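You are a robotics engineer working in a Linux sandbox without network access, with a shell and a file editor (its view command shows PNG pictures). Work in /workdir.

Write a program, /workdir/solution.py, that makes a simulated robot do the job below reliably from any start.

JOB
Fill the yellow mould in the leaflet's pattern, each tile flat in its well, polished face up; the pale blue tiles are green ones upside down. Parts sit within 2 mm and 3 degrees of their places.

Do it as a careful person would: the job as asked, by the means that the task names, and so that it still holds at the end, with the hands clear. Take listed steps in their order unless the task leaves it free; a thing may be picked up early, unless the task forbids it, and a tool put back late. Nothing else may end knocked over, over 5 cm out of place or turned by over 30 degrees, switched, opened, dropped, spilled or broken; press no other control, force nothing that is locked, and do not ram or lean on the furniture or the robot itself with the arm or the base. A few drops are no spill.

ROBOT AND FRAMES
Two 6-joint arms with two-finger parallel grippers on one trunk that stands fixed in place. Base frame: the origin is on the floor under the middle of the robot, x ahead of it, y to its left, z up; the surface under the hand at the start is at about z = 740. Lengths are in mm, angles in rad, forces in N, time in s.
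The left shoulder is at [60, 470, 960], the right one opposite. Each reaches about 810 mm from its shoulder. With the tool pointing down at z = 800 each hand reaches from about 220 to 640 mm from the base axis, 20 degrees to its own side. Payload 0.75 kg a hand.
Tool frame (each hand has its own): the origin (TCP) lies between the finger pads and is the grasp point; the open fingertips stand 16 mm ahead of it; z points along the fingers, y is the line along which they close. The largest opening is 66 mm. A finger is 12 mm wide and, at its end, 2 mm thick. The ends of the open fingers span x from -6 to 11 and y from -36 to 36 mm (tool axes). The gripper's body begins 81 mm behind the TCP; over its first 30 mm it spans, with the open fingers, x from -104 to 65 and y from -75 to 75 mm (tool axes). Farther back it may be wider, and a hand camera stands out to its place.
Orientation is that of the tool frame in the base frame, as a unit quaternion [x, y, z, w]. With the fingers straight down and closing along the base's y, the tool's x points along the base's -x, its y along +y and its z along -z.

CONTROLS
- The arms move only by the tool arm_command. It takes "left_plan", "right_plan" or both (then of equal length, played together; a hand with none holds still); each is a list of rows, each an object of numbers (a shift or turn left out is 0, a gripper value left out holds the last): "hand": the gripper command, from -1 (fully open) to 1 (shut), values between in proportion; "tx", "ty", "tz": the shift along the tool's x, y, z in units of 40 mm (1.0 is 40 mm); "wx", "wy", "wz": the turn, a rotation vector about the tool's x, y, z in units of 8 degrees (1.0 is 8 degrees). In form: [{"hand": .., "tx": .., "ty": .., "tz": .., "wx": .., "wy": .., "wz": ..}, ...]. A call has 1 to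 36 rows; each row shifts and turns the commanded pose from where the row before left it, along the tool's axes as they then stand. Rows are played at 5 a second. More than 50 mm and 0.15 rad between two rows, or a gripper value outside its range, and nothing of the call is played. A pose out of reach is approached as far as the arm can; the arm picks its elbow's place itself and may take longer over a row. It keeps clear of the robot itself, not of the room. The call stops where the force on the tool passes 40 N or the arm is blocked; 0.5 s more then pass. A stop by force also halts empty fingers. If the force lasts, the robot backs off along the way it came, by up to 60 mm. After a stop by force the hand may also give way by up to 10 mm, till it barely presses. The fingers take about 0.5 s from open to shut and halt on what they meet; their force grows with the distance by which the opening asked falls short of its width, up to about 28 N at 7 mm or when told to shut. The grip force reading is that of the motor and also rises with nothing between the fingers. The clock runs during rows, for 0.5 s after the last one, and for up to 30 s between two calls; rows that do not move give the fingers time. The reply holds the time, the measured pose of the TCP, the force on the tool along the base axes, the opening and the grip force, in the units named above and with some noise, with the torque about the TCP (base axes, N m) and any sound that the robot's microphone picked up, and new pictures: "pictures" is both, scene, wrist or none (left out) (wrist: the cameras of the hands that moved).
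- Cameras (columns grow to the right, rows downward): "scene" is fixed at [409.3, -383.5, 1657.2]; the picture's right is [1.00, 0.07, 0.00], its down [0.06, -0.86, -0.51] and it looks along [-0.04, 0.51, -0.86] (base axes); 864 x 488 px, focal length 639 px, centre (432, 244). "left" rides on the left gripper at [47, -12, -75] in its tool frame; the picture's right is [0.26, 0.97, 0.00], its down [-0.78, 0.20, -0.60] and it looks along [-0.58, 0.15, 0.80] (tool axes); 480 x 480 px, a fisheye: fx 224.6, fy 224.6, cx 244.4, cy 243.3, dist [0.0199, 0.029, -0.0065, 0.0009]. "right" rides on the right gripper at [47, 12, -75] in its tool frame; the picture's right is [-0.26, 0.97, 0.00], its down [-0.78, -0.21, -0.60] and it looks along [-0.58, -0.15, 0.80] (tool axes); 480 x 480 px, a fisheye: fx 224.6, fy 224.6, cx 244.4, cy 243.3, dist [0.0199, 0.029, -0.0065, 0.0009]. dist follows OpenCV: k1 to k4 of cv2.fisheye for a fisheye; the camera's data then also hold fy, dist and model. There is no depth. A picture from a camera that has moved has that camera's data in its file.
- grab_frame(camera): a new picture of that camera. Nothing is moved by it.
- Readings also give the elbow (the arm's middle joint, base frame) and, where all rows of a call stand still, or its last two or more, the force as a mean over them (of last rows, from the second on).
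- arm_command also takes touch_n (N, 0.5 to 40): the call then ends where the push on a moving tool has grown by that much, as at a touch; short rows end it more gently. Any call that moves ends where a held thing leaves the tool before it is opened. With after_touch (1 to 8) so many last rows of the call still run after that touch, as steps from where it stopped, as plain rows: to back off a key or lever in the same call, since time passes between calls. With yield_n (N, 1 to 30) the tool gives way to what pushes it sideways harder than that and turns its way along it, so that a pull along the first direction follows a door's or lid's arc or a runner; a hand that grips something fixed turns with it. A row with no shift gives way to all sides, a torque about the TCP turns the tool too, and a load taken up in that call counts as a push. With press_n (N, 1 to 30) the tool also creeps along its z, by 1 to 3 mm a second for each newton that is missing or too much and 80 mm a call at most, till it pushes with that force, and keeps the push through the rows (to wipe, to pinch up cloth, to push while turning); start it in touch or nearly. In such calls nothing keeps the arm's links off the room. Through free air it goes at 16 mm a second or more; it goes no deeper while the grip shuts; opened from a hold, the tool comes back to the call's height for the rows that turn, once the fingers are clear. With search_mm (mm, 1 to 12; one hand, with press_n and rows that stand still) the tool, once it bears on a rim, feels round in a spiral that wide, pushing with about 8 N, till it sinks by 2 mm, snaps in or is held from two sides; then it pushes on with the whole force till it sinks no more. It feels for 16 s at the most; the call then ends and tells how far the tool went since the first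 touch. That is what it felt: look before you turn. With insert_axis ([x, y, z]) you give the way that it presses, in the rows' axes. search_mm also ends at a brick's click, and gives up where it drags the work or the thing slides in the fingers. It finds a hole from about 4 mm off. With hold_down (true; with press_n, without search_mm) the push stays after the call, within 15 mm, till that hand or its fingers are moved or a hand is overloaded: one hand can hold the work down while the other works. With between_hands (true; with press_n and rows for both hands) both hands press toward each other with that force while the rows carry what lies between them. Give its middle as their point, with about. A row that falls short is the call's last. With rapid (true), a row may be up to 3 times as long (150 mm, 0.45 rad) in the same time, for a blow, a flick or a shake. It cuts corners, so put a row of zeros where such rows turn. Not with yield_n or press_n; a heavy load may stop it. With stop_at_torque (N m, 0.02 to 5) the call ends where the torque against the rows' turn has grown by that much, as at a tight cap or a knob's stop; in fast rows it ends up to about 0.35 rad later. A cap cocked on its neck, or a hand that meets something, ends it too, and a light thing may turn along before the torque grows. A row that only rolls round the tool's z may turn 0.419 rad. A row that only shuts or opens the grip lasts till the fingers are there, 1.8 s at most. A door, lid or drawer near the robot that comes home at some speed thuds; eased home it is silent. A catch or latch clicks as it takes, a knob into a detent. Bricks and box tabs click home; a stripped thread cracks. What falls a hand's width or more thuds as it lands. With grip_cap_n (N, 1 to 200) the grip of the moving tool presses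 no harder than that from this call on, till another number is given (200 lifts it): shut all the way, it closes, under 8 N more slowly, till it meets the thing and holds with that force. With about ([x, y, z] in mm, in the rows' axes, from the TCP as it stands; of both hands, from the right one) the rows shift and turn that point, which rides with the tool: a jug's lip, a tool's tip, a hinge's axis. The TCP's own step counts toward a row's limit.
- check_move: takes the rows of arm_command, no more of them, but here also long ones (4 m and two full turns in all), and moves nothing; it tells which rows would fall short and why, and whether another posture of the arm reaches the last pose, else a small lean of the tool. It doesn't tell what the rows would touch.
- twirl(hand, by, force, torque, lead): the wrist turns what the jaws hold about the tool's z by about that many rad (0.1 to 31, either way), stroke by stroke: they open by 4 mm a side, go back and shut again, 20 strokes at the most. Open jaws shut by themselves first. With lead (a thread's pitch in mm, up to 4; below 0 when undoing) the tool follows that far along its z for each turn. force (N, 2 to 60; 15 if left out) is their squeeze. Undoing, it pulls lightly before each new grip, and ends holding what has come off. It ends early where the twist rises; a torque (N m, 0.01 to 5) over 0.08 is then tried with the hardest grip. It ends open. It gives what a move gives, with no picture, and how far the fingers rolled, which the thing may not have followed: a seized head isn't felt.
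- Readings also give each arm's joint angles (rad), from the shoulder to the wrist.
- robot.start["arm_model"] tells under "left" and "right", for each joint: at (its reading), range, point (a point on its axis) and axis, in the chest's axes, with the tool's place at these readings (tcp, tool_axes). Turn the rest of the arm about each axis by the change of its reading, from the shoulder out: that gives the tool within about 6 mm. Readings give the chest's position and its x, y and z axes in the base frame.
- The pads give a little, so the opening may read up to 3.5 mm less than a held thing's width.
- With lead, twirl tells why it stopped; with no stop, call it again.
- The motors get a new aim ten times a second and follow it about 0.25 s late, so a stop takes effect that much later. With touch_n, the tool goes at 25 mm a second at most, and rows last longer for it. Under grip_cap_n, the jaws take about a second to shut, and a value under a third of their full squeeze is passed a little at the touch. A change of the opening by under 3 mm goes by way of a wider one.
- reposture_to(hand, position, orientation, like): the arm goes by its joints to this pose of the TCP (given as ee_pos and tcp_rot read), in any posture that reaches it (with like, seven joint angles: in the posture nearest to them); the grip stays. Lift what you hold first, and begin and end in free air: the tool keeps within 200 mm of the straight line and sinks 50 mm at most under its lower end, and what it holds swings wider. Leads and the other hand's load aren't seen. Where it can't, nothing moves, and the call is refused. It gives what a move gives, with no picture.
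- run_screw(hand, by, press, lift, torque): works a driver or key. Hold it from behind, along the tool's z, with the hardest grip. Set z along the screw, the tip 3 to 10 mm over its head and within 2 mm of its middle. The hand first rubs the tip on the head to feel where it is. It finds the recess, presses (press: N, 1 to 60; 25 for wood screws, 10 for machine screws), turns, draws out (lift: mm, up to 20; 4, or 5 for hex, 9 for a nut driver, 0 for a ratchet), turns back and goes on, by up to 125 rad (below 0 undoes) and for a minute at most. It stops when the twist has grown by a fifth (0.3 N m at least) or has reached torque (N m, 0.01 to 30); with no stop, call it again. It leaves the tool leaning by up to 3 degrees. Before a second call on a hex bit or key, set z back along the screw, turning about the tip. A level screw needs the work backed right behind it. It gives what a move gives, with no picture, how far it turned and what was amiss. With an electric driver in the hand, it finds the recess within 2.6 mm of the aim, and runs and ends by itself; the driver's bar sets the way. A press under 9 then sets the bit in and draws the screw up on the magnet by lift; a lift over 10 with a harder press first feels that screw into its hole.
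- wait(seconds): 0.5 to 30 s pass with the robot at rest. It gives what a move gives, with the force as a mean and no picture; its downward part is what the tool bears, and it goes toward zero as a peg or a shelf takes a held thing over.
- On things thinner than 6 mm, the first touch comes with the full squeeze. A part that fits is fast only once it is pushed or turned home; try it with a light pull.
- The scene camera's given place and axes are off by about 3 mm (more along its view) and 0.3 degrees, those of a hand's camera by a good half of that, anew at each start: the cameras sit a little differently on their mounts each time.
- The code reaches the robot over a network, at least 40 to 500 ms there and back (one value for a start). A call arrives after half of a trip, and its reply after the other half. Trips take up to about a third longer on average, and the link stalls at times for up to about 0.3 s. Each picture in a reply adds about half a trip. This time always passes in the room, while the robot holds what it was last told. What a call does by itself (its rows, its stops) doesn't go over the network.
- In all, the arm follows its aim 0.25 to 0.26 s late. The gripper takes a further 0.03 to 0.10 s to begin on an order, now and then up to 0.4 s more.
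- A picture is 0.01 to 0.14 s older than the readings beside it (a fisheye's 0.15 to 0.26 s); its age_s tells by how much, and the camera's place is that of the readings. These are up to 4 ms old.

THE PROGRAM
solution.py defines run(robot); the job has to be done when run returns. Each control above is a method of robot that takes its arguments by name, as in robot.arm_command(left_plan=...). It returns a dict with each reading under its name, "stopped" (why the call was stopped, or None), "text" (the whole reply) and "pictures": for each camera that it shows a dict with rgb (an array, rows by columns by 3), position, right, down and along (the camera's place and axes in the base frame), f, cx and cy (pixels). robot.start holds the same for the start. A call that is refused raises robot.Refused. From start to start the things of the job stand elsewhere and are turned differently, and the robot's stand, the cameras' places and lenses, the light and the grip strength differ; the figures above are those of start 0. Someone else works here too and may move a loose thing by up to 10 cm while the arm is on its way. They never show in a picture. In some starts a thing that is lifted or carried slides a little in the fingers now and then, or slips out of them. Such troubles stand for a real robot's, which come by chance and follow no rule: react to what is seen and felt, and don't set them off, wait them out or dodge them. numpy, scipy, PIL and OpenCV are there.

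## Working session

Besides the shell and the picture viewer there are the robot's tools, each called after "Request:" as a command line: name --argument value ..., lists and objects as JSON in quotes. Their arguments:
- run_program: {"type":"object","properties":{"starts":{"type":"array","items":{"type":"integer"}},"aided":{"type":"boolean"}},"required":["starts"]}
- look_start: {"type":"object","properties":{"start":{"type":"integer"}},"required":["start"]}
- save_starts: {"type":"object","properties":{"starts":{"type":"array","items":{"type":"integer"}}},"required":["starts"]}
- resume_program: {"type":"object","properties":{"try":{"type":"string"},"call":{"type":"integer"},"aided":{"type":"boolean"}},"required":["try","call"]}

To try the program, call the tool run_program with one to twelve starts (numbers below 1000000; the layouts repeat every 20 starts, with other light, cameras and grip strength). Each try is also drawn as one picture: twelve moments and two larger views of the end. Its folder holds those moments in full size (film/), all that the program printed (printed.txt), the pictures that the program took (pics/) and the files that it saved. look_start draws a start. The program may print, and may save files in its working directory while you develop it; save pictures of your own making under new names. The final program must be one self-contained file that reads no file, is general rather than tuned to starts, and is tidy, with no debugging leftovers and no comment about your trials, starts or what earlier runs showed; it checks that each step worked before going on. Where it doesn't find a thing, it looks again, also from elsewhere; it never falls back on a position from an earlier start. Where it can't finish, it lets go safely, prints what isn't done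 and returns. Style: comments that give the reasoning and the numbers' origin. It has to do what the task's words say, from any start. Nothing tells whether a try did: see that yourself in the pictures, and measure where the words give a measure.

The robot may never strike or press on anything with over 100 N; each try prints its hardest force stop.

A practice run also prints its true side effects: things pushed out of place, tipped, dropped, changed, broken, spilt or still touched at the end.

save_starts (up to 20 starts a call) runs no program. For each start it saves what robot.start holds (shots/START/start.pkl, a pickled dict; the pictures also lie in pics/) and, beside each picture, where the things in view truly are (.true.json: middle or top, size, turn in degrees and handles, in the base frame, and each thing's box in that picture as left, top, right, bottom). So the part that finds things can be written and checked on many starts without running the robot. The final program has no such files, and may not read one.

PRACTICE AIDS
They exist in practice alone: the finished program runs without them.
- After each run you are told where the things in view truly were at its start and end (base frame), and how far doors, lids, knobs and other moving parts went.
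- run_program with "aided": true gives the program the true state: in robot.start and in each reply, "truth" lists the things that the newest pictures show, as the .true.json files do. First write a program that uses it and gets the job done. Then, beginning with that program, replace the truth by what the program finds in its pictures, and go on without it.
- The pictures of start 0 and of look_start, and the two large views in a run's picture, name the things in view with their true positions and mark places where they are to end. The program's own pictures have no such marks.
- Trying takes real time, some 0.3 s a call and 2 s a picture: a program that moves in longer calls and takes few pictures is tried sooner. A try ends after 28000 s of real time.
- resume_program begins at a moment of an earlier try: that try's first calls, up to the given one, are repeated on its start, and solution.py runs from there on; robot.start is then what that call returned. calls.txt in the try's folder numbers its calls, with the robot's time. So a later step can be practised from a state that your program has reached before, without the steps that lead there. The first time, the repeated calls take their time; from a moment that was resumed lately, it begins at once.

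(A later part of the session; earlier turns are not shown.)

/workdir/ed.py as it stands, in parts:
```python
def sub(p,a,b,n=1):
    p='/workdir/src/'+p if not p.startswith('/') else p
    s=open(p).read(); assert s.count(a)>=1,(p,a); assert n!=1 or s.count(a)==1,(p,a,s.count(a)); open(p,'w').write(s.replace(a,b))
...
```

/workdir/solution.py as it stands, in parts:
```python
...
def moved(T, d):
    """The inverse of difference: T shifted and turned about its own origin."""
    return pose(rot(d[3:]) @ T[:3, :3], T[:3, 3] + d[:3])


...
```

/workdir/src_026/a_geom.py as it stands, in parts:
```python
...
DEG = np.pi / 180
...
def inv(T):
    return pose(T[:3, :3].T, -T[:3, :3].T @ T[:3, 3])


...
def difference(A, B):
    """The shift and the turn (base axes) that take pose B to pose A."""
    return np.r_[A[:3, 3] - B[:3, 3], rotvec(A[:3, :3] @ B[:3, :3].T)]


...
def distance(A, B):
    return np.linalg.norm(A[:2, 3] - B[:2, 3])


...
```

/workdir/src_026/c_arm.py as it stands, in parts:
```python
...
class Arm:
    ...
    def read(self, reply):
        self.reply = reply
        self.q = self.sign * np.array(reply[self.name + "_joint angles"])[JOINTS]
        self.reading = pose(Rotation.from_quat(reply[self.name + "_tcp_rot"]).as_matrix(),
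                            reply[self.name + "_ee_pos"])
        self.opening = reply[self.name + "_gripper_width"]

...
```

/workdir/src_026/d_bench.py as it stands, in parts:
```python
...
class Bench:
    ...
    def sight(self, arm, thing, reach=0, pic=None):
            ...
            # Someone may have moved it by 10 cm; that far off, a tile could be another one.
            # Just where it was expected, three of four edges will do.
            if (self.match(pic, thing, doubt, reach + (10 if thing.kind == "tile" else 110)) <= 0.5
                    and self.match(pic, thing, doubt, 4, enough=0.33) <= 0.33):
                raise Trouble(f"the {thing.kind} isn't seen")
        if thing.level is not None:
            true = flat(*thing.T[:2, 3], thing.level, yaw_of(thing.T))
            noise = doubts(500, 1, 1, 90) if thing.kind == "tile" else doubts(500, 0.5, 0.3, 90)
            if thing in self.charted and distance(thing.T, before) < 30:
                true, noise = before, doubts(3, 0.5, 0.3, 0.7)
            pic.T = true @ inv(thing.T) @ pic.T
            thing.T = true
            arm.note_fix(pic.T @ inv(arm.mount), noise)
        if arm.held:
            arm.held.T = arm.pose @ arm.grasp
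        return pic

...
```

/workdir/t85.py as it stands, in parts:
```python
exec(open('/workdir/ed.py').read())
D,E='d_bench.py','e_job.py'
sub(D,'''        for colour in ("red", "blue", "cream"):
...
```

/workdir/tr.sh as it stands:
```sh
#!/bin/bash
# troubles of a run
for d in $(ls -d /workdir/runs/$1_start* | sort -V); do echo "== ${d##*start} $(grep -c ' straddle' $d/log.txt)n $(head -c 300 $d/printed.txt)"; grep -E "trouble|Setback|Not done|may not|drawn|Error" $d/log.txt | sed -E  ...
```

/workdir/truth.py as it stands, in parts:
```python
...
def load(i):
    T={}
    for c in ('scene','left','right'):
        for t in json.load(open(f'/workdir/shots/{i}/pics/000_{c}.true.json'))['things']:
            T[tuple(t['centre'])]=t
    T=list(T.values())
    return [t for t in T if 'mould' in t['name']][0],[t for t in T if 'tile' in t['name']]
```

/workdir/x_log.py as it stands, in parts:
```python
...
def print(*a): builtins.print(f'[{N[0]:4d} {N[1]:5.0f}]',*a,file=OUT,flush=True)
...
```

```bash
cd /workdir && ./tr.sh 026; cat vs.py; ls runs/026_start108 | head -20
```

```text
== 108 2n 
[ 15 50] the tile isn't seen
[ 37 106] the mould isn't seen
[ 219 510] (right hand): the held thing left the tool
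[ 434 951] (left hand): the held thing left the tool
[ 505 1097] (right hand): the held thing left the tool
== 112 2n 
== 113 0n 
== 114 0n 
== 116 0n 
== 117 2n 
[ 29 70] the tile isn't seen
== 118 1n 
[ 30 56] drawn [31.4 -6.2 0.0] [ 0.0 0.0 -1.8]
[ 104 266] the tile isn't seen
== 119 0n 
[ 263 589] the tile isn't seen
== 120 0n 
[ 129 266] (left hand): the held thing left the tool
[ 430 792] (right hand): the held thing left the tool
== 124 0n 
== 161 4n 
[ 33 60] drawn [-81.1 45.0 0.0] [ 0.0 0.0 -0.0]
[ 42 90] (right hand): the held thing left the tool
[ 131 278] (right hand): the held thing left the tool
[ 461 885] (right hand): the held thing left the tool
== 163 2n 
[ 34 59] drawn [-64.4 21.7 0.0] [ 0.0 0.0 -0.4]
[ 187 337] the tile isn't seen
# vs.py scale cols run:n[:key] ...   overlays of several looks
exec(open('/workdir/rv.py').read())
ims=[]; s=float(sys.argv[1])
for a in sys.argv[3:]:
    r,n,*k=a.split(':'); d,L=getlog(r if 'start' in r else f'{RUN}_start{r}') if 0 else (None,None)
    d=f'/workdir/runs/{r.replace("/","_start")}'; L=pickle.load(open(d+'/log.pkl','rb'))
    im=show(d,L,int(n),2,*k); im=cv2.resize(im,None,fx=s/2,fy=s/2,interpolation=cv2.INTER_AREA)[:int(440*s)]; cv2.putText(im,a,(5,20),0,0.6,(255,255,255),2); ims.append(im)
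mont(ims,'v/a.png',int(sys.argv[2]),1)
calls.txt
film
film.png
log.pkl
log.txt
pics
printed.txt
solution.py
```

```bash
cd /workdir && export OMP_NUM_THREADS=1; for s in 108:15 108:37 117:29 118:104 119:263 163:187; do n=${s##*:}; st=${s%%:*}; echo "=== $s"; grep -n -E "^\[ *($((n-2))|$((n-1))|$n|$((n+1))|$((n+2))|$((n+3))) " runs/026_start$st/log.txt | cut -c1-200 | head -14; done; python3 vs.py 1 3 026/108:15 026/108:37 026/117:29 026/118:104 026/119:263 026/163:187
```

```text
=== 108:15
14:[  15    50]     match cream  30 0.00 [0.0 0.0 0.0] [0.0 0.0 0.0]
15:[  15    50]     match cream  40 0.26 [0.0 0.0 0.0] [0.0 0.0 0.0]
16:[  15    50]     match cream  4 0.26 [0.0 0.0 0.0] [0.0 0.0 0.0]
17:[  15    50] Setback: the tile isn't seen
18:[  15    50]   recover
19:[  17    55]       step [-12.5   1.7  27.2] miss [-2.2  2.0 -5.8] [ 0.2 -0.0  0.1] F [  8.2 -19.7  -3.8]
20:[  18    56]   survey
=== 108:37
39:[  35   101]       step [ 0.0  0.0 25.0] miss [-0.0  0.5 -0.6] [-0.1 -0.1  0.1] F [-1.2  0.4 -6.1]
40:[  35   101]   insert
41:[  37   106]     match cream held 0 0.72 [-0.1 -0.4  0.5] [ 0.8  0.2 -0.5]
42:[  37   106]     match mould  30 0.44 [0.0 0.0 0.0] [0.0 0.0 0.0]
43:[  37   106]     match mould  140 0.44 [0.0 0.0 0.0] [0.0 0.0 0.0]
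44:[  37   106]     match mould  4 0.00 [0.0 0.0 0.0] [0.0 0.0 0.0]
45:[  37   106] Setback: the mould isn't seen
46:[  37   106]   recover
47:[  39   115]       step [-4.3 -3.3 29.5] miss [-0.7 -0.8 -2.5] [-0.3  0.2 -0.4] F [15.0 19.0 -1.2]
=== 117:29
32:[  29    70]     match cream  30 0.00 [0.0 0.0 0.0] [0.0 0.0 0.0]
33:[  29    70]     match cream  40 0.10 [0.0 0.0 0.0] [0.0 0.0 0.0]
34:[  29    70]     match cream  4 0.00 [0.0 0.0 0.0] [0.0 0.0 0.0]
35:[  29    70] Setback: the tile isn't seen
36:[  29    70]   recover
37:[  31    74]       step [-0.9  2.1 29.9] miss [ 2.1  2.5 -5.3] [0.9 0.3 0.3] F [-0.1 -1.1 -6.0]
38:[  32    75]   survey
=== 118:104
116:[ 104   266]     match green  30 0.00 [0.0 0.0 0.0] [0.0 0.0 0.0]
117:[ 104   266]     match green  40 0.00 [0.0 0.0 0.0] [0.0 0.0 0.0]
118:[ 104   266]     match green  4 0.00 [0.0 0.0 0.0] [0.0 0.0 0.0]
119:[ 104   266] Setback: the tile isn't seen
120:[ 104   266]   recover
121:[ 106   270]       step [ 0.2 -0.3 30.0] miss [ 1.4 -2.3 -0.3] [-0.1 -0.1  0.1] F [-0.4  1.5 -5.6]
122:[ 107   271]   survey
=== 119:263
315:[ 263   589]     match blue  30 0.00 [0.0 0.0 0.0] [0.0 0.0 0.0]
316:[ 263   589]     match blue  40 0.00 [0.0 0.0 0.0] [0.0 0.0 0.0]
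317:[ 263   589]     match blue  4 0.00 [0.0 0.0 0.0] [0.0 0.0 0.0]
318:[ 263   589] Setback: the tile isn't seen
319:[ 263   589]   recover
320:[ 266   594]       step [ 0.2  0.1 30.0] miss [-0.7 -1.0 -2.0] [-0.0  0.0 -0.1] F [ 1.2  0.2 -4.4]
321:[ 266   594]   survey
=== 163:187
221:[ 187   337]     match cream  30 0.00 [0.0 0.0 0.0] [0.0 0.0 0.0]
222:[ 187   337]     match cream  40 0.00 [0.0 0.0 0.0] [0.0 0.0 0.0]
223:[ 187   337]     match cream  4 0.00 [0.0 0.0 0.0] [0.0 0.0 0.0]
224:[ 187   337] Setback: the tile isn't seen
225:[ 187   337]   recover
226:[ 189   340]       step [-1.3  2.1 29.9] miss [-0.9  1.0 -6.9] [ 0.6  0.3 -0.0] F [ 5.4 -7.1 -4.4]
227:[ 190   342]   survey
```

View /workdir/v/a.png

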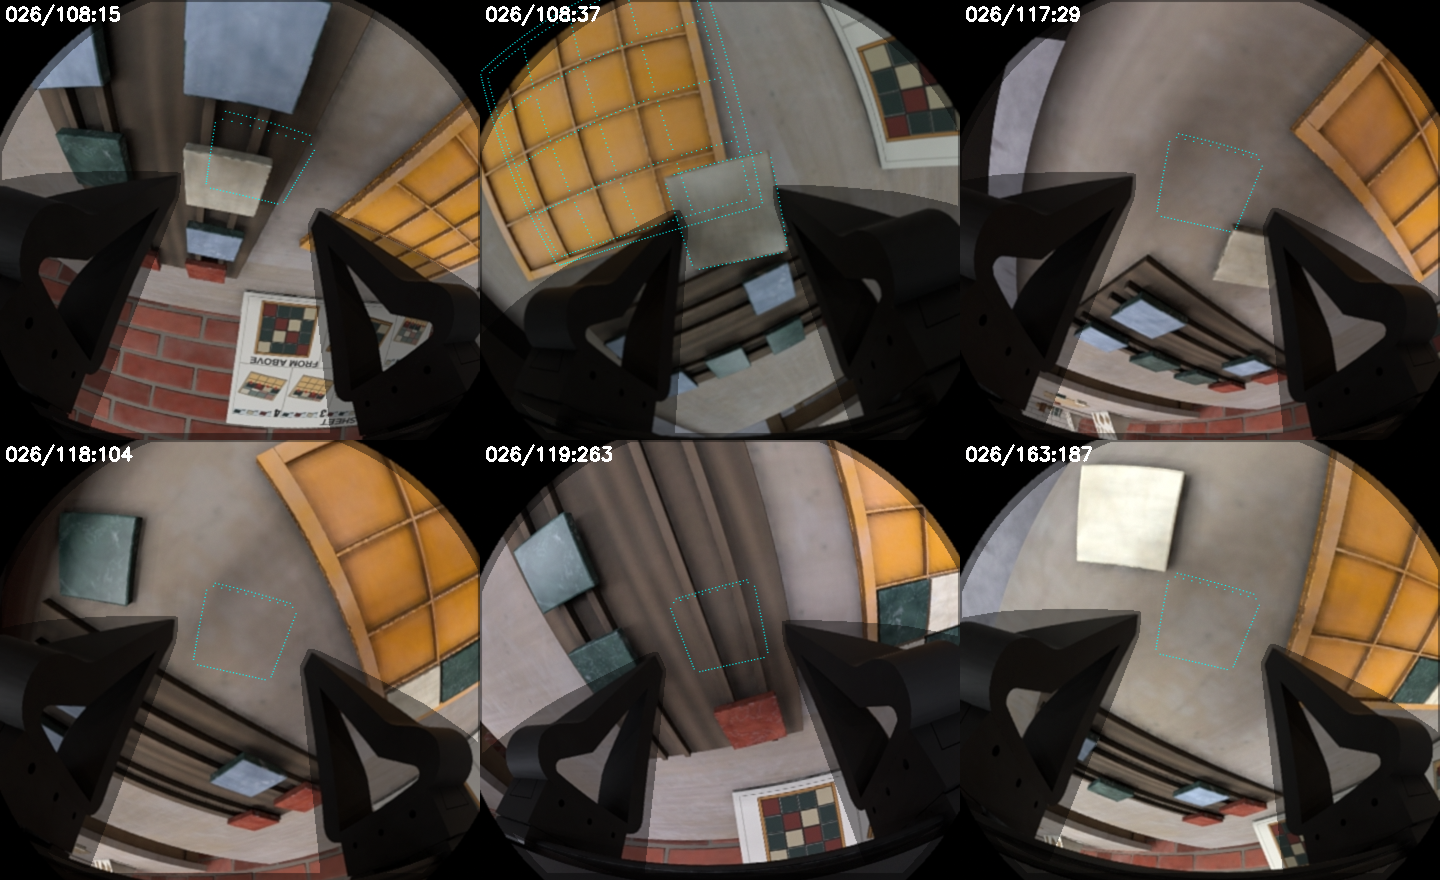

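```bash
cd /workdir && sed -n 1,62p runs/026_start108/log.txt | cut -c1-170; cat x_log.py | head -120; cat rv.py; ls -t t*.py | head -5
```

```text
[   0     0]   recover
[   2     5]       step [ 0.4 -0.5 30.0] miss [ 0.2  0.3 -2.1] [ 0.2 -0.0 -0.0] F [-8.6 10.9 -7.1]
[   4     8]       step [ 0.5  0.2 30.0] miss [ 0.3 -0.4 -1.3] [-0.2  0.1  0.0] F [-0.6 -1.0 -5.6]
[   4     8]   survey
[   7    13]     match mould  60 0.83 [-15.1   3.5  -0.9] [-0.5  1.8 -0.9]
[   7    13]   scan [('b', 1.37, 475, -106), ('b', 1.51, 318, -91), ('c', 2.0, 399, -98), ('c', 2.0, 399, -98)]
[   9    19]     match rack  60 0.90 [ 7.4 -7.2  0.5] [-0.5 -1.2  0.1]
[   9    19]   scan [('r', 1.99, 343, 411), ('r', 1.92, 507, 414), ('g', 1.99, 262, 499), ('b', 1.97, 263, 410), ('g', 1.79, 423, 412), ('c', 1.52, 502, 501), ('c', 1.99,
[  12    27]     match rack  60 0.98 [-23.8  22.6  -0.3] [ 5.2  3.6 -3.4]
[  12    27]   scan [('r', 1.83, 538, -103), ('r', 1.9, 524, -188), ('g', 1.97, 362, -161), ('g', 1.97, 442, -174), ('b', 1.84, 456, -87), ('b', 1.93, 283, -148), ('b', 1
[  12    27]   loose 18 [('c', 399, -98, 760.0), ('c', 342, 498, 760.0), ('c', 423, 500, 760.0), ('c', 377, -73, 760.0), ('r', 343, 411, 760.0), ('g', 262, 499, 760.0), (
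[  12    27] (3, 0) cream cream False left -25
[  12    27]   pick
[  15    50]     match cream  30 0.00 [0.0 0.0 0.0] [0.0 0.0 0.0]
[  15    50]     match cream  40 0.26 [0.0 0.0 0.0] [0.0 0.0 0.0]
[  15    50]     match cream  4 0.26 [0.0 0.0 0.0] [0.0 0.0 0.0]
[  15    50] Setback: the tile isn't seen
[  15    50]   recover
[  17    55]       step [-12.5   1.7  27.2] miss [-2.2  2.0 -5.8] [ 0.2 -0.0  0.1] F [  8.2 -19.7  -3.8]
[  18    56]   survey
[  20    59]     match mould  60 0.80 [-1.8  2.9  0.1] [-0.0  0.0 -0.0]
[  20    59]   scan [('b', 1.84, 316, -91), ('c', 2.0, 397, -100), ('c', 2.0, 397, -100)]
[  22    65]     match rack  60 0.94 [ 2.1 -1.9  0.1] [-0.1 -0.2  0.0]
[  22    65]   scan [('r', 1.99, 345, 409), ('r', 1.91, 509, 412), ('g', 1.93, 264, 497), ('b', 1.97, 265, 407), ('g', 1.87, 425, 410), ('c', 2.0, 344, 496), ('c', 1.77, 
[  25    72]     match rack  60 0.99 [ 0.8 -0.3  1.9] [-0.0  0.0 -0.1]
[  25    72]   scan [('r', 1.88, 539, -103), ('r', 1.77, 522, -188), ('g', 1.97, 442, -174), ('b', 1.97, 299, -61), ('g', 1.97, 363, -161), ('b', 1.95, 284, -148), ('b', 
[  25    72]   loose 18 [('c', 344, 496, 760.0), ('c', 397, -100, None), ('c', 425, 498, 760.0), ('c', 378, -73, 760.0), ('r', 345, 409, 760.0), ('g', 442, -174, 760.0), 
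[  25    72] (3, 0) cream cream False right 15
[  25    72]   pick
[  27    90]     match cream  30 1.00 [-11.8  21.7   7.6] [-5.2  1.6 -6.2]
[  27    90]   grip
[  28    92]       step [-8.2 24.6  7.2] miss [-1.2  3.4  0.8] [ 0.2 -0.1  0.4] F [-11.2 -10.2   1.4]
[  29    92]     match cream  15 1.00 [-3.3 -2.3  0.6] [-0.9  0.8  0.8]
[  30    94]       step [ -1.5  -5.0 -30.2] miss [-0.8 -1.9 -2.4] [-0.5  0.4 -0.1] F [-8.2 -6.6  3.7]
[  31    96]       step [0.8 1.9 2.4] miss [ 0.7  0.2 -1.8] [ 0.0  0.0 -0.1] F [ 3.8  3.2 -5.0]
[  32    97]       step [-0.7 -0.2  1.8] miss [ 1.1  0.5 -0.5] [ 0.1 -0.1 -0.1] F [11.9 11.4 -5.1]
[  33    97]     match cream  0 1.00 [ 1.9 -1.2 -0.9] [-0.1  0.2 -0.1]
[  34   100]   gripped 46.9 depth 4.4
[  35   101]       step [ 0.0  0.0 25.0] miss [-0.0  0.5 -0.6] [-0.1 -0.1  0.1] F [-1.2  0.4 -6.1]
[  35   101]   insert
[  37   106]     match cream held 0 0.72 [-0.1 -0.4  0.5] [ 0.8  0.2 -0.5]
[  37   106]     match mould  30 0.44 [0.0 0.0 0.0] [0.0 0.0 0.0]
[  37   106]     match mould  140 0.44 [0.0 0.0 0.0] [0.0 0.0 0.0]
[  37   106]     match mould  4 0.00 [0.0 0.0 0.0] [0.0 0.0 0.0]
[  37   106] Setback: the mould isn't seen
[  37   106]   recover
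[  39   115]       step [-4.3 -3.3 29.5] miss [-0.7 -0.8 -2.5] [-0.3  0.2 -0.4] F [15.0 19.0 -1.2]
[  41   120]     match cream held 0 0.84 [-0.1 -0.4 -0.3] [ 0.5 -0.3  0.2]
[  41   120]     match mould  60 0.85 [-12.6   3.1  -2.3] [-1.2  0.8 -2.6]
[  41   120]    state [  95.8 -118.7] h 173.1 [-11.2  -4.5 106.5] depth 4.5
[  41   120]   set_down
[  43   125]     match cream held 0 0.60 [-0.1  0.0 -0.4] [ 0.5 -0.1  0.2]
[  43   125]     match rack  20 0.17 [0.0 0.0 0.0] [0.0 0.0 0.0]
[  43   125]     match rack  130 0.61 [ 26.8 -21.6   8.5] [ 0.9 -1.9 -1.0]
[  44   130]       step [ 19.8 -22.2 -93.9] miss [-0.5 -1.9  2.2] [-0.0  0.1 -0.1] F [0.6 1.2 3.7]
[  45   131]       step [  0.5   1.9 -16.9] miss [-0.2 -0.4  0.7] [ 0.2 -0.0 -0.0] F [-6.0 -4.2  2.9]
[  45   131]   let_go
[  47   134]       step [ 0.0  0.0 30.0] miss [-0.1 -0.1  0.7] [-0.1 -0.0  0.3] F [ 0.0  0.9 -6.5]
[  47   134]   survey
[  50   140]     match mould  60 0.79 [12.7 -2.9 -0.3] [0.1 0.1 2.6]
[  50   140]   scan [('b', 1.93, 317, -88)]
[  52   145]     match rack  60 0.97 [-0.7  0.1  0.1] [ 0.0 -0.1 -0.1]


# ---- development log
import pickle, time, traceback, builtins
np.set_printoptions(precision=1, suppress=True, linewidth=170, floatmode='fixed')
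LOG=[]; OUT=open('log.txt','w'); N=[0,0.0]
def print(*a): builtins.print(f'[{N[0]:4d} {N[1]:5.0f}]',*a,file=OUT,flush=True)
def fmt(d): return f"{d[:3]} {d[3:]/DEG}"
class Proxy:
    def __init__(s,r): s._r=r; s.start=r.start; s.Refused=r.Refused
    def __getattr__(s,k):
        def f(**kw):
            r=getattr(s._r,k)(**kw); N[0]+=1; N[1]=r.get('t',N[1])
            if r.get('stopped'): print('STOPPED',r['stopped'])
            return r
        return f
def patch(cls,name):
    def deco(g):
        old=getattr(cls,name); setattr(cls,name,lambda *a,**k:g(old,*a,**k))
    return deco
@patch(Arm,'look')
def _(old,arm):
    pic=old(arm); pic.n=N[0]; pic.arm=arm.name
    LOG.append(dict(k='look',n=N[0],arm=arm.name,q=arm.q,reading=arm.reading,cam=pic.T,mount=arm.mount,opening=arm.opening,table=arm.table,grasp=arm.grasp if arm.held else None)); return pic
@patch(Arm,'play')
def _(old,arm,aims,*a,**k):
    q,aim=arm.q,arm.aim
    try: return old(arm,aims,*a,**k)
    finally: LOG.append(dict(k='play',n=N[0],arm=arm.name,q0=q,aim0=aim,q=arm.q,aim=arm.aim,steps=len(aims),bias=arm.bias.copy(),force=arm.reply[arm.name+'_ft_force'],opening=arm.opening,grip=arm.reply[arm.name+'_grasp_force']))
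@patch(Arm,'step')
def _(old,arm,T,*a):
    p=arm.pose; want=arm.joints_for(T,arm.q); old(arm,T,*a); LOG[-1].update(want=want,goal=T,pose=arm.pose,pose0=p)
    print('      step',(T[:3,3]-p[:3,3]),'miss',fmt(difference(arm.pose,T)),'F',np.array(arm.reply[arm.name+'_ft_force']))
@patch(Bench,'match')
def _(old,self,pic,thing,doubt,reach=0,**k):
    b=thing.T; r=old(self,pic,thing,doubt,reach,**k)
    LOG.append(dict(k='match',n=getattr(pic,'n',0),cam=pic.T,table=pic.table,colour=thing.colour,before=b,after=thing.T,doubt=doubt,reach=reach,score=r,filled=list(thing.filled),
        held=any(a.held is thing for a in self.arms),loose=[t.T for t in self.loose if t is not thing]))
    if not getattr(self,'quiet',0): print('    match',thing.colour,'held' if LOG[-1]['held'] else '',reach,f'{r:.2f}',fmt(difference(thing.T,b)))
    return r
@patch(Bench,'scan')
def _(old,self,*a):
    self.quiet=1; r=old(self,*a); self.quiet=0; print('  scan',[(t.colour[0],round(float(s),2),int(t.T[0,3]),int(t.T[1,3])) for s,t in r]); return r
@patch(Bench,'sight')
def _(old,self,arm,thing,*a):
    r=old(self,arm,thing,*a)
    if arm.held and thing is self.mould and getattr(self,'cur',None):
        T=inv(placed(thing,self.cur))@arm.held.T; c=apply(T,LOW_CORNER)
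        print('   state',c[:2]*LOW-24,f'h {c[2]+WELL_FLOOR+4-RIB_TOP:.1f}',rotvec((T@inv(TILT))[:3,:3])/DEG,f'depth {grip_depth(arm):.1f}')
    return r
for _n in ('pick','insert','set_down','hand_over','let_go','survey','recover','grip','straddle','check_all','withdraw','slide'):
    def _f(old,self,*a,_n=_n,**k):
        print(' ',_n)
        if _n=='insert': self.cur=a[1]
        if _n=='set_down': self.cur=None
        r=old(self,*a,**k)
        if _n=='survey': print('  loose',len(self.loose),[(t.colour[0],int(t.T[0,3]),int(t.T[1,3]),t.level) for t in self.loose])
        if _n=='grip': print('  gripped',a[0].opening,f'depth {grip_depth(a[0]):.1f}')
        return r
    patch(Job,_n)(_f)
@patch(Bench,'check_held')
def _(old,self,arm,pic):
    b=arm.pose@arm.grasp; t=arm.held
    LOG.append(dict(k='match',n=pic.n,cam=pic.T,table=pic.table,colour=t.colour,before=b,after=b,doubt=doubts(.1,.1,.1,.1),reach=0,score=0,filled=[],held=True,loose=[])); e=LOG[-1]
    old(self,arm,pic); e['after']=t.T
@patch(Job,'stands_out')
def _(old,self,arm,well):
    r=old(self,arm,well); print('  misfit',r.astype(int),SIDES[0]); tile=self.mould.filled[well]; LOG.append(dict(k='misfit',n=N[0],well=well,off=r,colour=tile.colour,T=tile.T,mould=self.mould.T)); return r
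SIDES=['']
_sip=sides_in_place
def sides_in_place(*a):
    s=_sip(*a); SIDES[0]=''.join('.' if np.isnan(x) else str(int(x)) for x in s); return s
@patch(Arm,'restart')
def _(old,arm):
    if arm.aim is not None: print('  restart',arm.short_of(arm.aim[:6]-arm.droop(arm.q))*[1,1,1,1e3,1e3,1e3])
    old(arm)
@patch(Job,'shift_mould')
def _(old,self):
    T=self.mould.T; old(self)
    if distance(T,self.mould.T)>1: print('  drawn',fmt(difference(self.mould.T,T)))
@patch(Job,'push_home')
def _(old,self):
    T=self.mould.T; a=self.astray(); r=old(self)
    print('  pushed',r,fmt(difference(self.mould.T,T)),'astray',round(a),'->',round(self.astray())); return r
class Enough(Exception): pass
_run=run
def run(robot):
    try: _run(Proxy(robot))
    except Enough: pass
    except Exception: print(traceback.format_exc()); builtins.print('CRASH',traceback.format_exc()[-300:])
    finally: pickle.dump(LOG,open('log.pkl','wb'))
@patch(Job,'plan')
def _(old,self,well):
    r=old(self,well); print(well,self.pattern[well],r[0].colour,r[3] is not None,r[1].name,round(r[2]/DEG)); return r
# replay helpers
exec(open('/workdir/dev.py').read())
def getlog(run):
    d=f'/workdir/runs/{run}'.rstrip('/'); return d,pickle.load(open(d+'/log.pkl','rb'))
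def picof(d,LOG,n):
    e=[e for e in LOG if e['k']=='look' and e['n']==n][0]
    k=[x['n'] for x in LOG if x['k']=='look'].index(n)
    fs=[f for f in sorted(glob.glob(d+'/pics/*.png'),key=lambda f:int(f.split('/')[-1].split('_')[0])) if '/000_' not in f and 'scene' not in f]
    p=loadpic(fs[k]); p.T=e['cam']; p.table=e['table']; p.hide_gripper(e['mount'],e['opening']); p.e=e
    return p
def thingof(e,key='after'):
    t=Thing(e['colour'],e[key]); t.filled={w:None for w in e['filled']}; return t
def show(d,LOG,n,s=2,key='after'):
    p=picof(d,LOG,n); ms=[e for e in LOG if e['k']=='match' and e['n']==n]
    im=None
    for e in ms:
        p.T=e['cam']
        o=overlay(p,[thingof(e,key)],s,e['loose'] if e['colour'] in('mould','rack') else [])
        if im is None: im=o
        else:
            base=overlay(p,[],s); m=(o!=base).any(2); im[m]=o[m]
    return im if im is not None else overlay(p,[],s)
def zoom(d,LOG,n,z=4,r=90,which=0,key='after',gain=1.0,raw=False):
    p=picof(d,LOG,n); ms=[e for e in LOG if e['k']=='match' and e['n']==n]; e=ms[which]; p.T=e['cam']
    t=thingof(e,key); ts=[] if raw else [t]+[thingof(x) for x in ms if x['colour'] in('mould',)][-1:]
    im=crop(p,t,z,r,ts,gain); cv2.putText(im,str(n),(5,20),0,0.7,(255,255,255),2); return im
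PAT=dict(zip(WELLS,[dict(R='red',G='green',C='cream')[c] for c in 'CGGRGCRGGRCGRGGC']))
def thingof(e,key='after'):
    t=Thing(e['colour'],e[key]); t.filled={w:Thing(PAT[w],np.eye(4)) for w in e['filled']}; return t
def replay(run,n,which=-1):
    d,L=getlog(run.replace('/','_start')+'/'); p=picof(d,L,n); ms=[e for e in L if e['k']=='match' and e['n']==n]
    for h in ms:
        if h['held']: p.T=h['cam']; hh=h
    if any(h['held'] for h in ms) and not ms[which]['held']: p.hide(thingof(hh))
    e=ms[which]; p.T=e['cam']; return p,e,thingof(e,'before')
t86.py
t85.py
t84.py
t82.py
t83.py
```

```bash
cd /workdir && export OMP_NUM_THREADS=1; cat > t87.py <<'E'
exec(open('/workdir/rv.py').read())
rows=[]
for d in sorted(glob.glob('runs/02[1-6]_start*')+glob.glob('runs/01[7-9]_start*')):
    try: L=pickle.load(open(d+'/log.pkl','rb'))
    except Exception: continue
    ms=[e for e in L if e['k']=='match' and e['colour'] in('mould','rack') and e['score']>0.5][:3]
    for e in ms:
        implied=e['before']@inv(e['after'])@e['cam']
        rows.append((distance(e['after'],e['before']),distance(implied,e['cam']),d.split('/')[1],e['colour'],e['n'],np.round(difference(e['after'],e['before'])[3:]/DEG,1)))
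a=np.array([r[:2] for r in rows]); print(len(a),np.percentile(a,[50,90,97,99,100],axis=0))
for r in sorted(rows,key=lambda r:-max(r[0],r[1]))[:25]: print('%.1f %.1f'%r[:2],*r[2:])
E
python3 t87.py
```

```text
294 [[ 9.79  6.06]
 [20.53 14.23]
 [25.89 19.4 ]
 [30.48 21.89]
 [84.19 85.96]]
84.2 86.0 025_start107 rack 13 [ 0.6 -0.1  9.3]
32.8 6.2 026_start108 rack 12 [ 5.2  3.6 -3.4]
32.4 2.6 026_start163 rack 12 [ 4.8  3.9 -0.2]
30.3 22.0 026_start119 mould 7 [0.9 1.9 4.1]
29.4 23.9 025_start109 rack 14 [-0.1 -1.4  0.7]
28.5 2.7 024_start103 rack 11 [4.9 3.8 0.1]
27.6 15.6 024_start98 rack 13 [-0.4  2.  -5.4]
26.9 14.3 022_start58 rack 13 [-0.5  2.  -5.4]
26.0 8.3 018_start23 rack 10 [ 4.8  3.9 -0. ]
25.9 20.6 026_start161 rack 12 [ 1.1 -3.3 -1.5]
25.5 8.1 022_start64 mould 7 [ 5.6 -3.4 -1.3]
24.0 6.7 018_start26 rack 12 [3.3 1.8 3. ]
23.9 12.8 018_start24 mould 7 [ 5.6 -3.6 -1.6]
23.8 11.4 022_start53 rack 12 [-2.2  1.  -2.6]
23.7 10.9 023_start53 rack 12 [-2.3  0.9 -2.5]
23.6 9.8 026_start124 mould 7 [ 5.7 -3.5 -1.5]
23.4 6.2 018_start28 rack 10 [ 4.9  3.6 -3.2]
23.4 14.5 025_start101 mould 7 [ 1.9  1.  -1.2]
23.2 14.2 024_start101 mould 7 [ 1.9  1.  -1.2]
23.0 19.6 024_start101 rack 12 [ 1.3 -3.2 -0.9]
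22.9 19.3 025_start101 rack 12 [ 1.4 -3.2 -0.9]
22.8 8.8 019_start43 rack 10 [4.6 3.9 0. ]
22.8 15.4 019_start42 rack 12 [ 1.7 -1.5 -0. ]
22.3 8.1 017_start11 mould 7 [-1.6  3.   2.3]
22.1 14.3 026_start161 mould 7 [ 2.   0.9 -1.5]
```

```bash
cd /workdir && cat e9.py && python3 - <<'E'
exec(open('/workdir/ed.py').read())
import inspect
print(open('/workdir/ed.py').read())
E
```

```text
@patch(Job,'recover')
def _(old,self,*a,**k):
    self.rec=getattr(self,'rec',0)+1
    if self.rec>30: raise Enough
    return old(self,*a,**k)
def sub(p,a,b,n=1):
    p='/workdir/src/'+p if not p.startswith('/') else p
    s=open(p).read(); assert s.count(a)>=1,(p,a); assert n!=1 or s.count(a)==1,(p,a,s.count(a)); open(p,'w').write(s.replace(a,b))
def between(p,a,b,new):
    p='/workdir/src/'+p if not p.startswith('/') else p
    s=open(p).read(); i=s.index(a); j=s.index(b,i+1) if b else len(s); open(p,'w').write(s[:i]+new+s[j:])
```

```bash
cd /workdir && python3 - <<'E'
exec(open('/workdir/ed.py').read())
sub('d_bench.py','''            if thing in self.charted and distance(thing.T, before) < 30:
''','''            # The hand is at most 25 mm off its reading; a greater gap means the thing was moved.
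            if thing in self.charted and distance(before @ inv(thing.T) @ pic.T, pic.T) < 35:
''')
E
awk 'length>100' src/*.py; python3 build.py x_log.py e9.py; rm -f log.txt; grep -n "at most 25" -B6 -A8 solution.py
```

```text
985-            if (self.match(pic, thing, doubt, reach + (10 if thing.kind == "tile" else 110)) <= 0.5
986-                    and self.match(pic, thing, doubt, 4, enough=0.33) <= 0.33):
987-                raise Trouble(f"the {thing.kind} isn't seen")
988-        if thing.level is not None:
989-            true = flat(*thing.T[:2, 3], thing.level, yaw_of(thing.T))
990-            noise = doubts(500, 1, 1, 90) if thing.kind == "tile" else doubts(500, 0.5, 0.3, 90)
991:            # The hand is at most 25 mm off its reading; a greater gap means the thing was moved.
992-            if thing in self.charted and distance(before @ inv(thing.T) @ pic.T, pic.T) < 35:
993-                true, noise = before, doubts(3, 0.5, 0.3, 0.7)
994-            pic.T = true @ inv(thing.T) @ pic.T
995-            thing.T = true
996-            arm.note_fix(pic.T @ inv(arm.mount), noise)
997-        if arm.held:
998-            arm.held.T = arm.pose @ arm.grasp
999-        return pic
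```

Request:
run_program --starts '[108,163,109]'

```text
start 108: the program ran to its end; ended at 1225 s after 560 calls; force stops 0; side effects: none; picture: runs/027_start108/film.png
truly, at the start (base frame, mm): sample mould middle [400.0, 115.0, 744.0], turned 164.0 degrees; red mosaic tile middle [500.0, 412.0, 760.0], turned -89.0 degrees; green mosaic tile middle [260.0, 409.0, 760.0], turned -88.0 degrees; green mosaic tile middle [470.0, -103.0, 760.0], turned -97.0 degrees; cream mosaic tile middle [420.0, 499.0, 760.0], turned -92.0 degrees; green mosaic tile middle [260.0, 498.0, 760.0], turned -95.0 degrees; red mosaic tile middle [550.0, -115.0, 760.0], turned -93.0 degrees; cream mosaic tile middle [340.0, 497.0, 760.0], turned -89.0 degrees; green mosaic tile middle [420.0, 411.0, 760.0], turned -88.0 degrees; green mosaic tile middle [301.0, -174.0, 760.0], turned -96.0 degrees; cream mosaic tile middle [391.0, -94.0, 760.0], turned -95.0 degrees; red mosaic tile middle [340.0, 410.0, 760.0], turned -86.0 degrees; green mosaic tile middle [381.0, -181.0, 760.0], turned -98.0 degrees; cream mosaic tile middle [500.0, 499.0, 760.0], turned -90.0 degrees; green mosaic tile middle [311.0, -87.0, 760.0], turned -94.0 degrees; green mosaic tile middle [460.0, -190.0, 760.0], turned -96.0 degrees
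truly, at the end (base frame, mm): sample mould middle [391.0, 129.0, 744.0], turned 164.0 degrees; red mosaic tile middle [486.0, 182.0, 747.0], turned -106.0 degrees; green mosaic tile middle [311.0, 126.0, 747.0], turned -106.0 degrees; green mosaic tile middle [324.0, 175.0, 747.0], turned -106.0 degrees; cream mosaic tile middle [409.0, 97.0, 747.0], turned -106.0 degrees; green mosaic tile middle [472.0, 133.0, 747.0], turned -106.0 degrees; red mosaic tile middle [360.0, 111.0, 747.0], turned -16.0 degrees; cream mosaic tile middle [338.0, 224.0, 747.0], turned -16.0 degrees; green mosaic tile middle [458.0, 83.0, 747.0], turned -106.0 degrees; green mosaic tile middle [437.0, 196.0, 747.0], turned -106.0 degrees; cream mosaic tile middle [445.0, 35.0, 747.0], turned 74.0 degrees; red mosaic tile middle [423.0, 146.0, 747.0], turned -106.0 degrees; green mosaic tile middle [346.0, 62.0, 747.0], turned -16.0 degrees; cream mosaic tile middle [374.0, 161.0, 747.0], turned -106.0 degrees; green mosaic tile middle [388.0, 210.0, 747.0], turned -106.0 degrees; green mosaic tile middle [395.0, 48.0, 747.0], turned 74.0 degrees

start 163: the program ran to its end; ended at 1071 s after 659 calls; force stops 0; side effects: none; picture: runs/027_start163/film.png
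truly, at the start (base frame, mm): sample mould middle [547.0, 121.0, 744.0], turned 44.0 degrees; red mosaic tile middle [659.0, 353.0, 760.0], turned -92.0 degrees; green mosaic tile middle [419.0, 360.0, 760.0], turned -90.0 degrees; green mosaic tile middle [543.0, -143.0, 760.0], turned -85.0 degrees; cream mosaic tile middle [583.0, 443.0, 760.0], turned -95.0 degrees; green mosaic tile middle [423.0, 449.0, 760.0], turned -97.0 degrees; red mosaic tile middle [623.0, -137.0, 760.0], turned -80.0 degrees; cream mosaic tile middle [503.0, 444.0, 760.0], turned -91.0 degrees; green mosaic tile middle [579.0, 355.0, 760.0], turned -91.0 degrees; green mosaic tile middle [394.0, -249.0, 760.0], turned -83.0 degrees; cream mosaic tile middle [464.0, -151.0, 760.0], turned -82.0 degrees; red mosaic tile middle [499.0, 358.0, 760.0], turned -89.0 degrees; green mosaic tile middle [473.0, -239.0, 760.0], turned -86.0 degrees; cream mosaic tile middle [663.0, 440.0, 760.0], turned -93.0 degrees; green mosaic tile middle [384.0, -162.0, 760.0], turned -82.0 degrees; green mosaic tile middle [553.0, -230.0, 760.0], turned -83.0 degrees
truly, at the end (base frame, mm): sample mould middle [526.0, 98.0, 744.0], turned 41.0 degrees; red mosaic tile middle [533.0, 206.0, 747.0], turned -139.0 degrees; green mosaic tile middle [600.0, 130.0, 747.0], turned -139.0 degrees; green mosaic tile middle [456.0, 139.0, 747.0], turned 131.0 degrees; cream mosaic tile middle [490.0, 101.0, 747.0], turned -139.0 degrees; green mosaic tile middle [596.0, 58.0, 747.0], turned -139.0 degrees; red mosaic tile middle [529.0, 134.0, 747.0], turned -49.0 degrees; cream mosaic tile middle [418.0, 105.0, 747.0], turned -139.0 degrees; green mosaic tile middle [567.0, 168.0, 747.0], turned -139.0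 degrees; green mosaic tile middle [495.0, 172.0, 747.0], turned 131.0 degrees; cream mosaic tile middle [562.0, 96.0, 747.0], turned -49.0 degrees; red mosaic tile middle [524.0, 62.0, 747.0], turned -139.0 degrees; green mosaic tile middle [485.0, 28.0, 747.0], turned -49.0 degrees; cream mosaic tile middle [634.0, 91.0, 747.0], turned -139.0 degrees; green mosaic tile middle [452.0, 67.0, 747.0], turned 132.0 degrees; green mosaic tile middle [557.0, 24.0, 747.0], turned -49.0 degrees

start 109: the program ran to its end; ended at 1269 s after 597 calls; force stops 0; side effects: none; picture: runs/027_start109/film.png
truly, at the start (base frame, mm): sample mould middle [400.0, 109.0, 744.0], turned -173.0 degrees; red mosaic tile middle [526.0, 316.0, 760.0], turned -102.0 degrees; green mosaic tile middle [291.0, 365.0, 760.0], turned -100.0 degrees; green mosaic tile middle [420.0, -95.0, 760.0], turned -85.0 degrees; cream mosaic tile middle [466.0, 418.0, 760.0], turned -105.0 degrees; green mosaic tile middle [310.0, 452.0, 760.0], turned -107.0 degrees; red mosaic tile middle [500.0, -90.0, 760.0], turned -80.0 degrees; cream mosaic tile middle [388.0, 434.0, 760.0], turned -101.0 degrees; green mosaic tile middle [447.0, 332.0, 760.0], turned -101.0 degrees; green mosaic tile middle [270.0, -201.0, 760.0], turned -83.0 degrees; cream mosaic tile middle [340.0, -104.0, 760.0], turned -82.0 degrees; red mosaic tile middle [369.0, 349.0, 760.0], turned -99.0 degrees; green mosaic tile middle [350.0, -191.0, 760.0], turned -86.0 degrees; cream mosaic tile middle [545.0, 401.0, 760.0], turned -103.0 degrees; green mosaic tile middle [261.0, -114.0, 760.0], turned -82.0 degrees; green mosaic tile middle [429.0, -183.0, 760.0], turned -83.0 degrees
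truly, at the end (base frame, mm): sample mould middle [393.0, 99.0, 744.0], turned -171.0 degrees; red mosaic tile middle [457.0, 187.0, 747.0], turned -81.0 degrees; green mosaic tile middle [430.0, 28.0, 747.0], turned -171.0 degrees; green mosaic tile middle [313.0, 113.0, 747.0], turned 99.0 degrees; cream mosaic tile middle [422.0, 78.0, 747.0], turned -171.0 degrees; green mosaic tile middle [406.0, 179.0, 747.0], turned -171.0 degrees; red mosaic tile middle [372.0, 71.0, 747.0], turned 9.0 degrees; cream mosaic tile middle [481.0, 37.0, 747.0], turned -81.0 degrees; green mosaic tile middle [473.0, 87.0, 747.0], turned -171.0 degrees; green mosaic tile middle [356.0, 171.0, 747.0], turned -171.0 degrees; cream mosaic tile middle [364.0, 121.0, 747.0], turned 99.0 degrees; red mosaic tile middle [414.0, 129.0, 747.0], turned -171.0 degrees; green mosaic tile middle [380.0, 20.0, 747.0], turned 9.0 degrees; cream mosaic tile middle [305.0, 163.0, 747.0], turned -171.0 degrees; green mosaic tile middle [464.0, 137.0, 747.0], turned 99.0 degrees; green mosaic tile middle [321.0, 63.0, 747.0], turned -171.0 degrees
```

```bash
cd /workdir && ./tr.sh 027; for s in 108 163 109; do grep -m1 "loose" runs/027_start$s/log.txt | cut -c1-60; done; ls shots | head -30; python3 - <<'E'
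import json,glob
for d in sorted(glob.glob('shots/*'),key=lambda d:int(d.split('/')[1]))[:20]:
    f=sorted(glob.glob(d+'/**/*scene*.true.json',recursive=True))[0]
    j=json.load(open(f))
    things=j if isinstance(j,list) else j.get('things',j)
    m=[t for t in things if 'mould' in json.dumps(t)]
    print(d,json.dumps(m)[:260])
E
```

```text
== 108 2n 
[ 141 314] (right hand): the held thing left the tool
[ 229 519] (right hand): the held thing left the tool
[ 250 579] out of reach
[ 285 666] out of reach
[ 524 1146] (left hand): the held thing left the tool
== 109 5n 
[ 347 760] (left hand): the held thing left the tool
== 163 4n 
[ 38 62] drawn [-65.6 18.0 0.0] [ 0.0 0.0 -0.2]
[ 215 360] the tile isn't seen
[ 296 499] the mould isn't seen
[  12    27]   loose 16 [('c', 399, -98, 760.0), ('c', 342, 
[  12    25]   loose 16 [('c', 503, 438, 760.0), ('c', 584, 
[  14    34]   loose 16 [('c', 566, 396, 760.0), ('c', 405, 
0
1
10
11
12
13
14
15
16
17
18
19
2
3
4
5
6
7
8
9
shots/0 [{"name": "sample mould", "centre": [412.0, 215.0, 744.0], "size": [220.0, 220.0, 8.0], "yaw": 7.0, "tilt": 0, "foot_top_z": [740.0, 748.0], "box": [393, 162, 532, 280]}]
shots/1 [{"name": "sample mould", "centre": [488.0, 98.0, 744.0], "size": [220.0, 220.0, 8.0], "yaw": 98.0, "tilt": 0, "foot_top_z": [740.0, 748.0], "box": [310, 193, 443, 288]}]
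shots/2 [{"name": "sample mould", "centre": [361.0, 55.0, 744.0], "size": [220.0, 220.0, 8.0], "yaw": -7.0, "tilt": 0, "foot_top_z": [740.0, 748.0], "box": [356, 238, 464, 298]}]
shots/3 [{"name": "sample mould", "centre": [547.0, 121.0, 744.0], "size": [220.0, 220.0, 8.0], "yaw": 44.0, "tilt": 0, "foot_top_z": [740.0, 748.0], "box": [380, 142, 545, 270]}]
shots/4 [{"name": "sample mould", "centre": [428.0, 104.0, 744.0], "size": [220.0, 220.0, 8.0], "yaw": 86.0, "tilt": 0, "foot_top_z": [740.0, 748.0], "box": [328, 184, 529, 313]}]
shots/5 [{"name": "sample mould", "centre": [522.0, -9.0, 744.0], "size": [220.0, 220.0, 8.0], "yaw": 93.0, "tilt": 0, "foot_top_z": [740.0, 748.0], "box": [303, 207, 466, 313]}]
shots/6 [{"name": "sample mould", "centre": [540.0, 97.0, 744.0], "size": [220.0, 220.0, 8.0], "yaw": -104.0, "tilt": 0, "foot_top_z": [740.0, 748.0], "box": [352, 196, 487, 310]}]
shots/7 [{"name": "sample mould", "centre": [418.0, 126.0, 744.0], "size": [220.0, 220.0, 8.0], "yaw": 178.0, "tilt": 0, "foot_top_z": [740.0, 748.0], "box": [381, 231, 512, 339]}]
shots/8 [{"name": "sample mould", "centre": [400.0, 114.0, 744.0], "size": [220.0, 220.0, 8.0], "yaw": 164.0, "tilt": 0, "foot_top_z": [740.0, 748.0], "box": [380, 153, 509, 287]}]
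shots/9 [{"name": "sample mould", "centre": [400.0, 109.0, 744.0], "size": [220.0, 220.0, 8.0], "yaw": -173.0, "tilt": 0, "foot_top_z": [740.0, 748.0], "box": [285, 190, 470, 319]}]
shots/10 [{"name": "sample mould", "centre": [456.0, 95.0, 744.0], "size": [220.0, 220.0, 8.0], "yaw": -52.0, "tilt": 0, "foot_top_z": [740.0, 748.0], "box": [366, 216, 496, 323]}]
shots/11 [{"name": "sample mould", "centre": [334.0, 215.0, 744.0], "size": [220.0, 220.0, 8.0], "yaw": -8.0, "tilt": 0, "foot_top_z": [740.0, 748.0], "box": [339, 213, 497, 336]}]
shots/12 [{"name": "sample mould", "centre": [427.0, 233.0, 744.0], "size": [220.0, 220.0, 8.0], "yaw": 3.0, "tilt": 0, "foot_top_z": [740.0, 748.0], "box": [330, 217, 481, 307]}]
shots/13 [{"name": "sample mould", "centre": [486.0, 207.0, 744.0], "size": [220.0, 220.0, 8.0], "yaw": 25.0, "tilt": 0, "foot_top_z": [740.0, 748.0], "box": [301, 197, 447, 297]}]
shots/14 [{"name": "sample mould", "centre": [400.0, 224.0, 744.0], "size": [220.0, 220.0, 8.0], "yaw": 178.0, "tilt": 0, "foot_top_z": [740.0, 748.0], "box": [304, 198, 459, 320]}]
shots/15 [{"name": "sample mould", "centre": [407.0, 19.0, 744.0], "size": [220.0, 220.0, 8.0], "yaw": -86.0, "tilt": 0, "foot_top_z": [740.0, 748.0], "box": [321, 184, 457, 276]}]
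shots/16 [{"name": "sample mould", "centre": [422.0, 198.0, 744.0], "size": [220.0, 220.0, 8.0], "yaw": -98.0, "tilt": 0, "foot_top_z": [740.0, 748.0], "box": [355, 211, 507, 336]}]
shots/17 [{"name": "sample mould", "centre": [403.0, 102.0, 744.0], "size": [220.0, 220.0, 8.0], "yaw": -87.0, "tilt": 0, "foot_top_z": [740.0, 748.0], "box": [355, 229, 485, 334]}]
shots/18 [{"name": "sample mould", "centre": [346.0, 148.0, 744.0], "size": [220.0, 220.0, 8.0], "yaw": -104.0, "tilt": 0, "foot_top_z": [740.0, 748.0], "box": [395, 193, 508, 280]}]
shots/19 [{"name": "sample mould", "centre": [431.0, 146.0, 744.0], "size": [220.0, 220.0, 8.0], "yaw": -84.0, "tilt": 0, "foot_top_z": [740.0, 748.0], "box": [359, 188, 499, 302]}]
```

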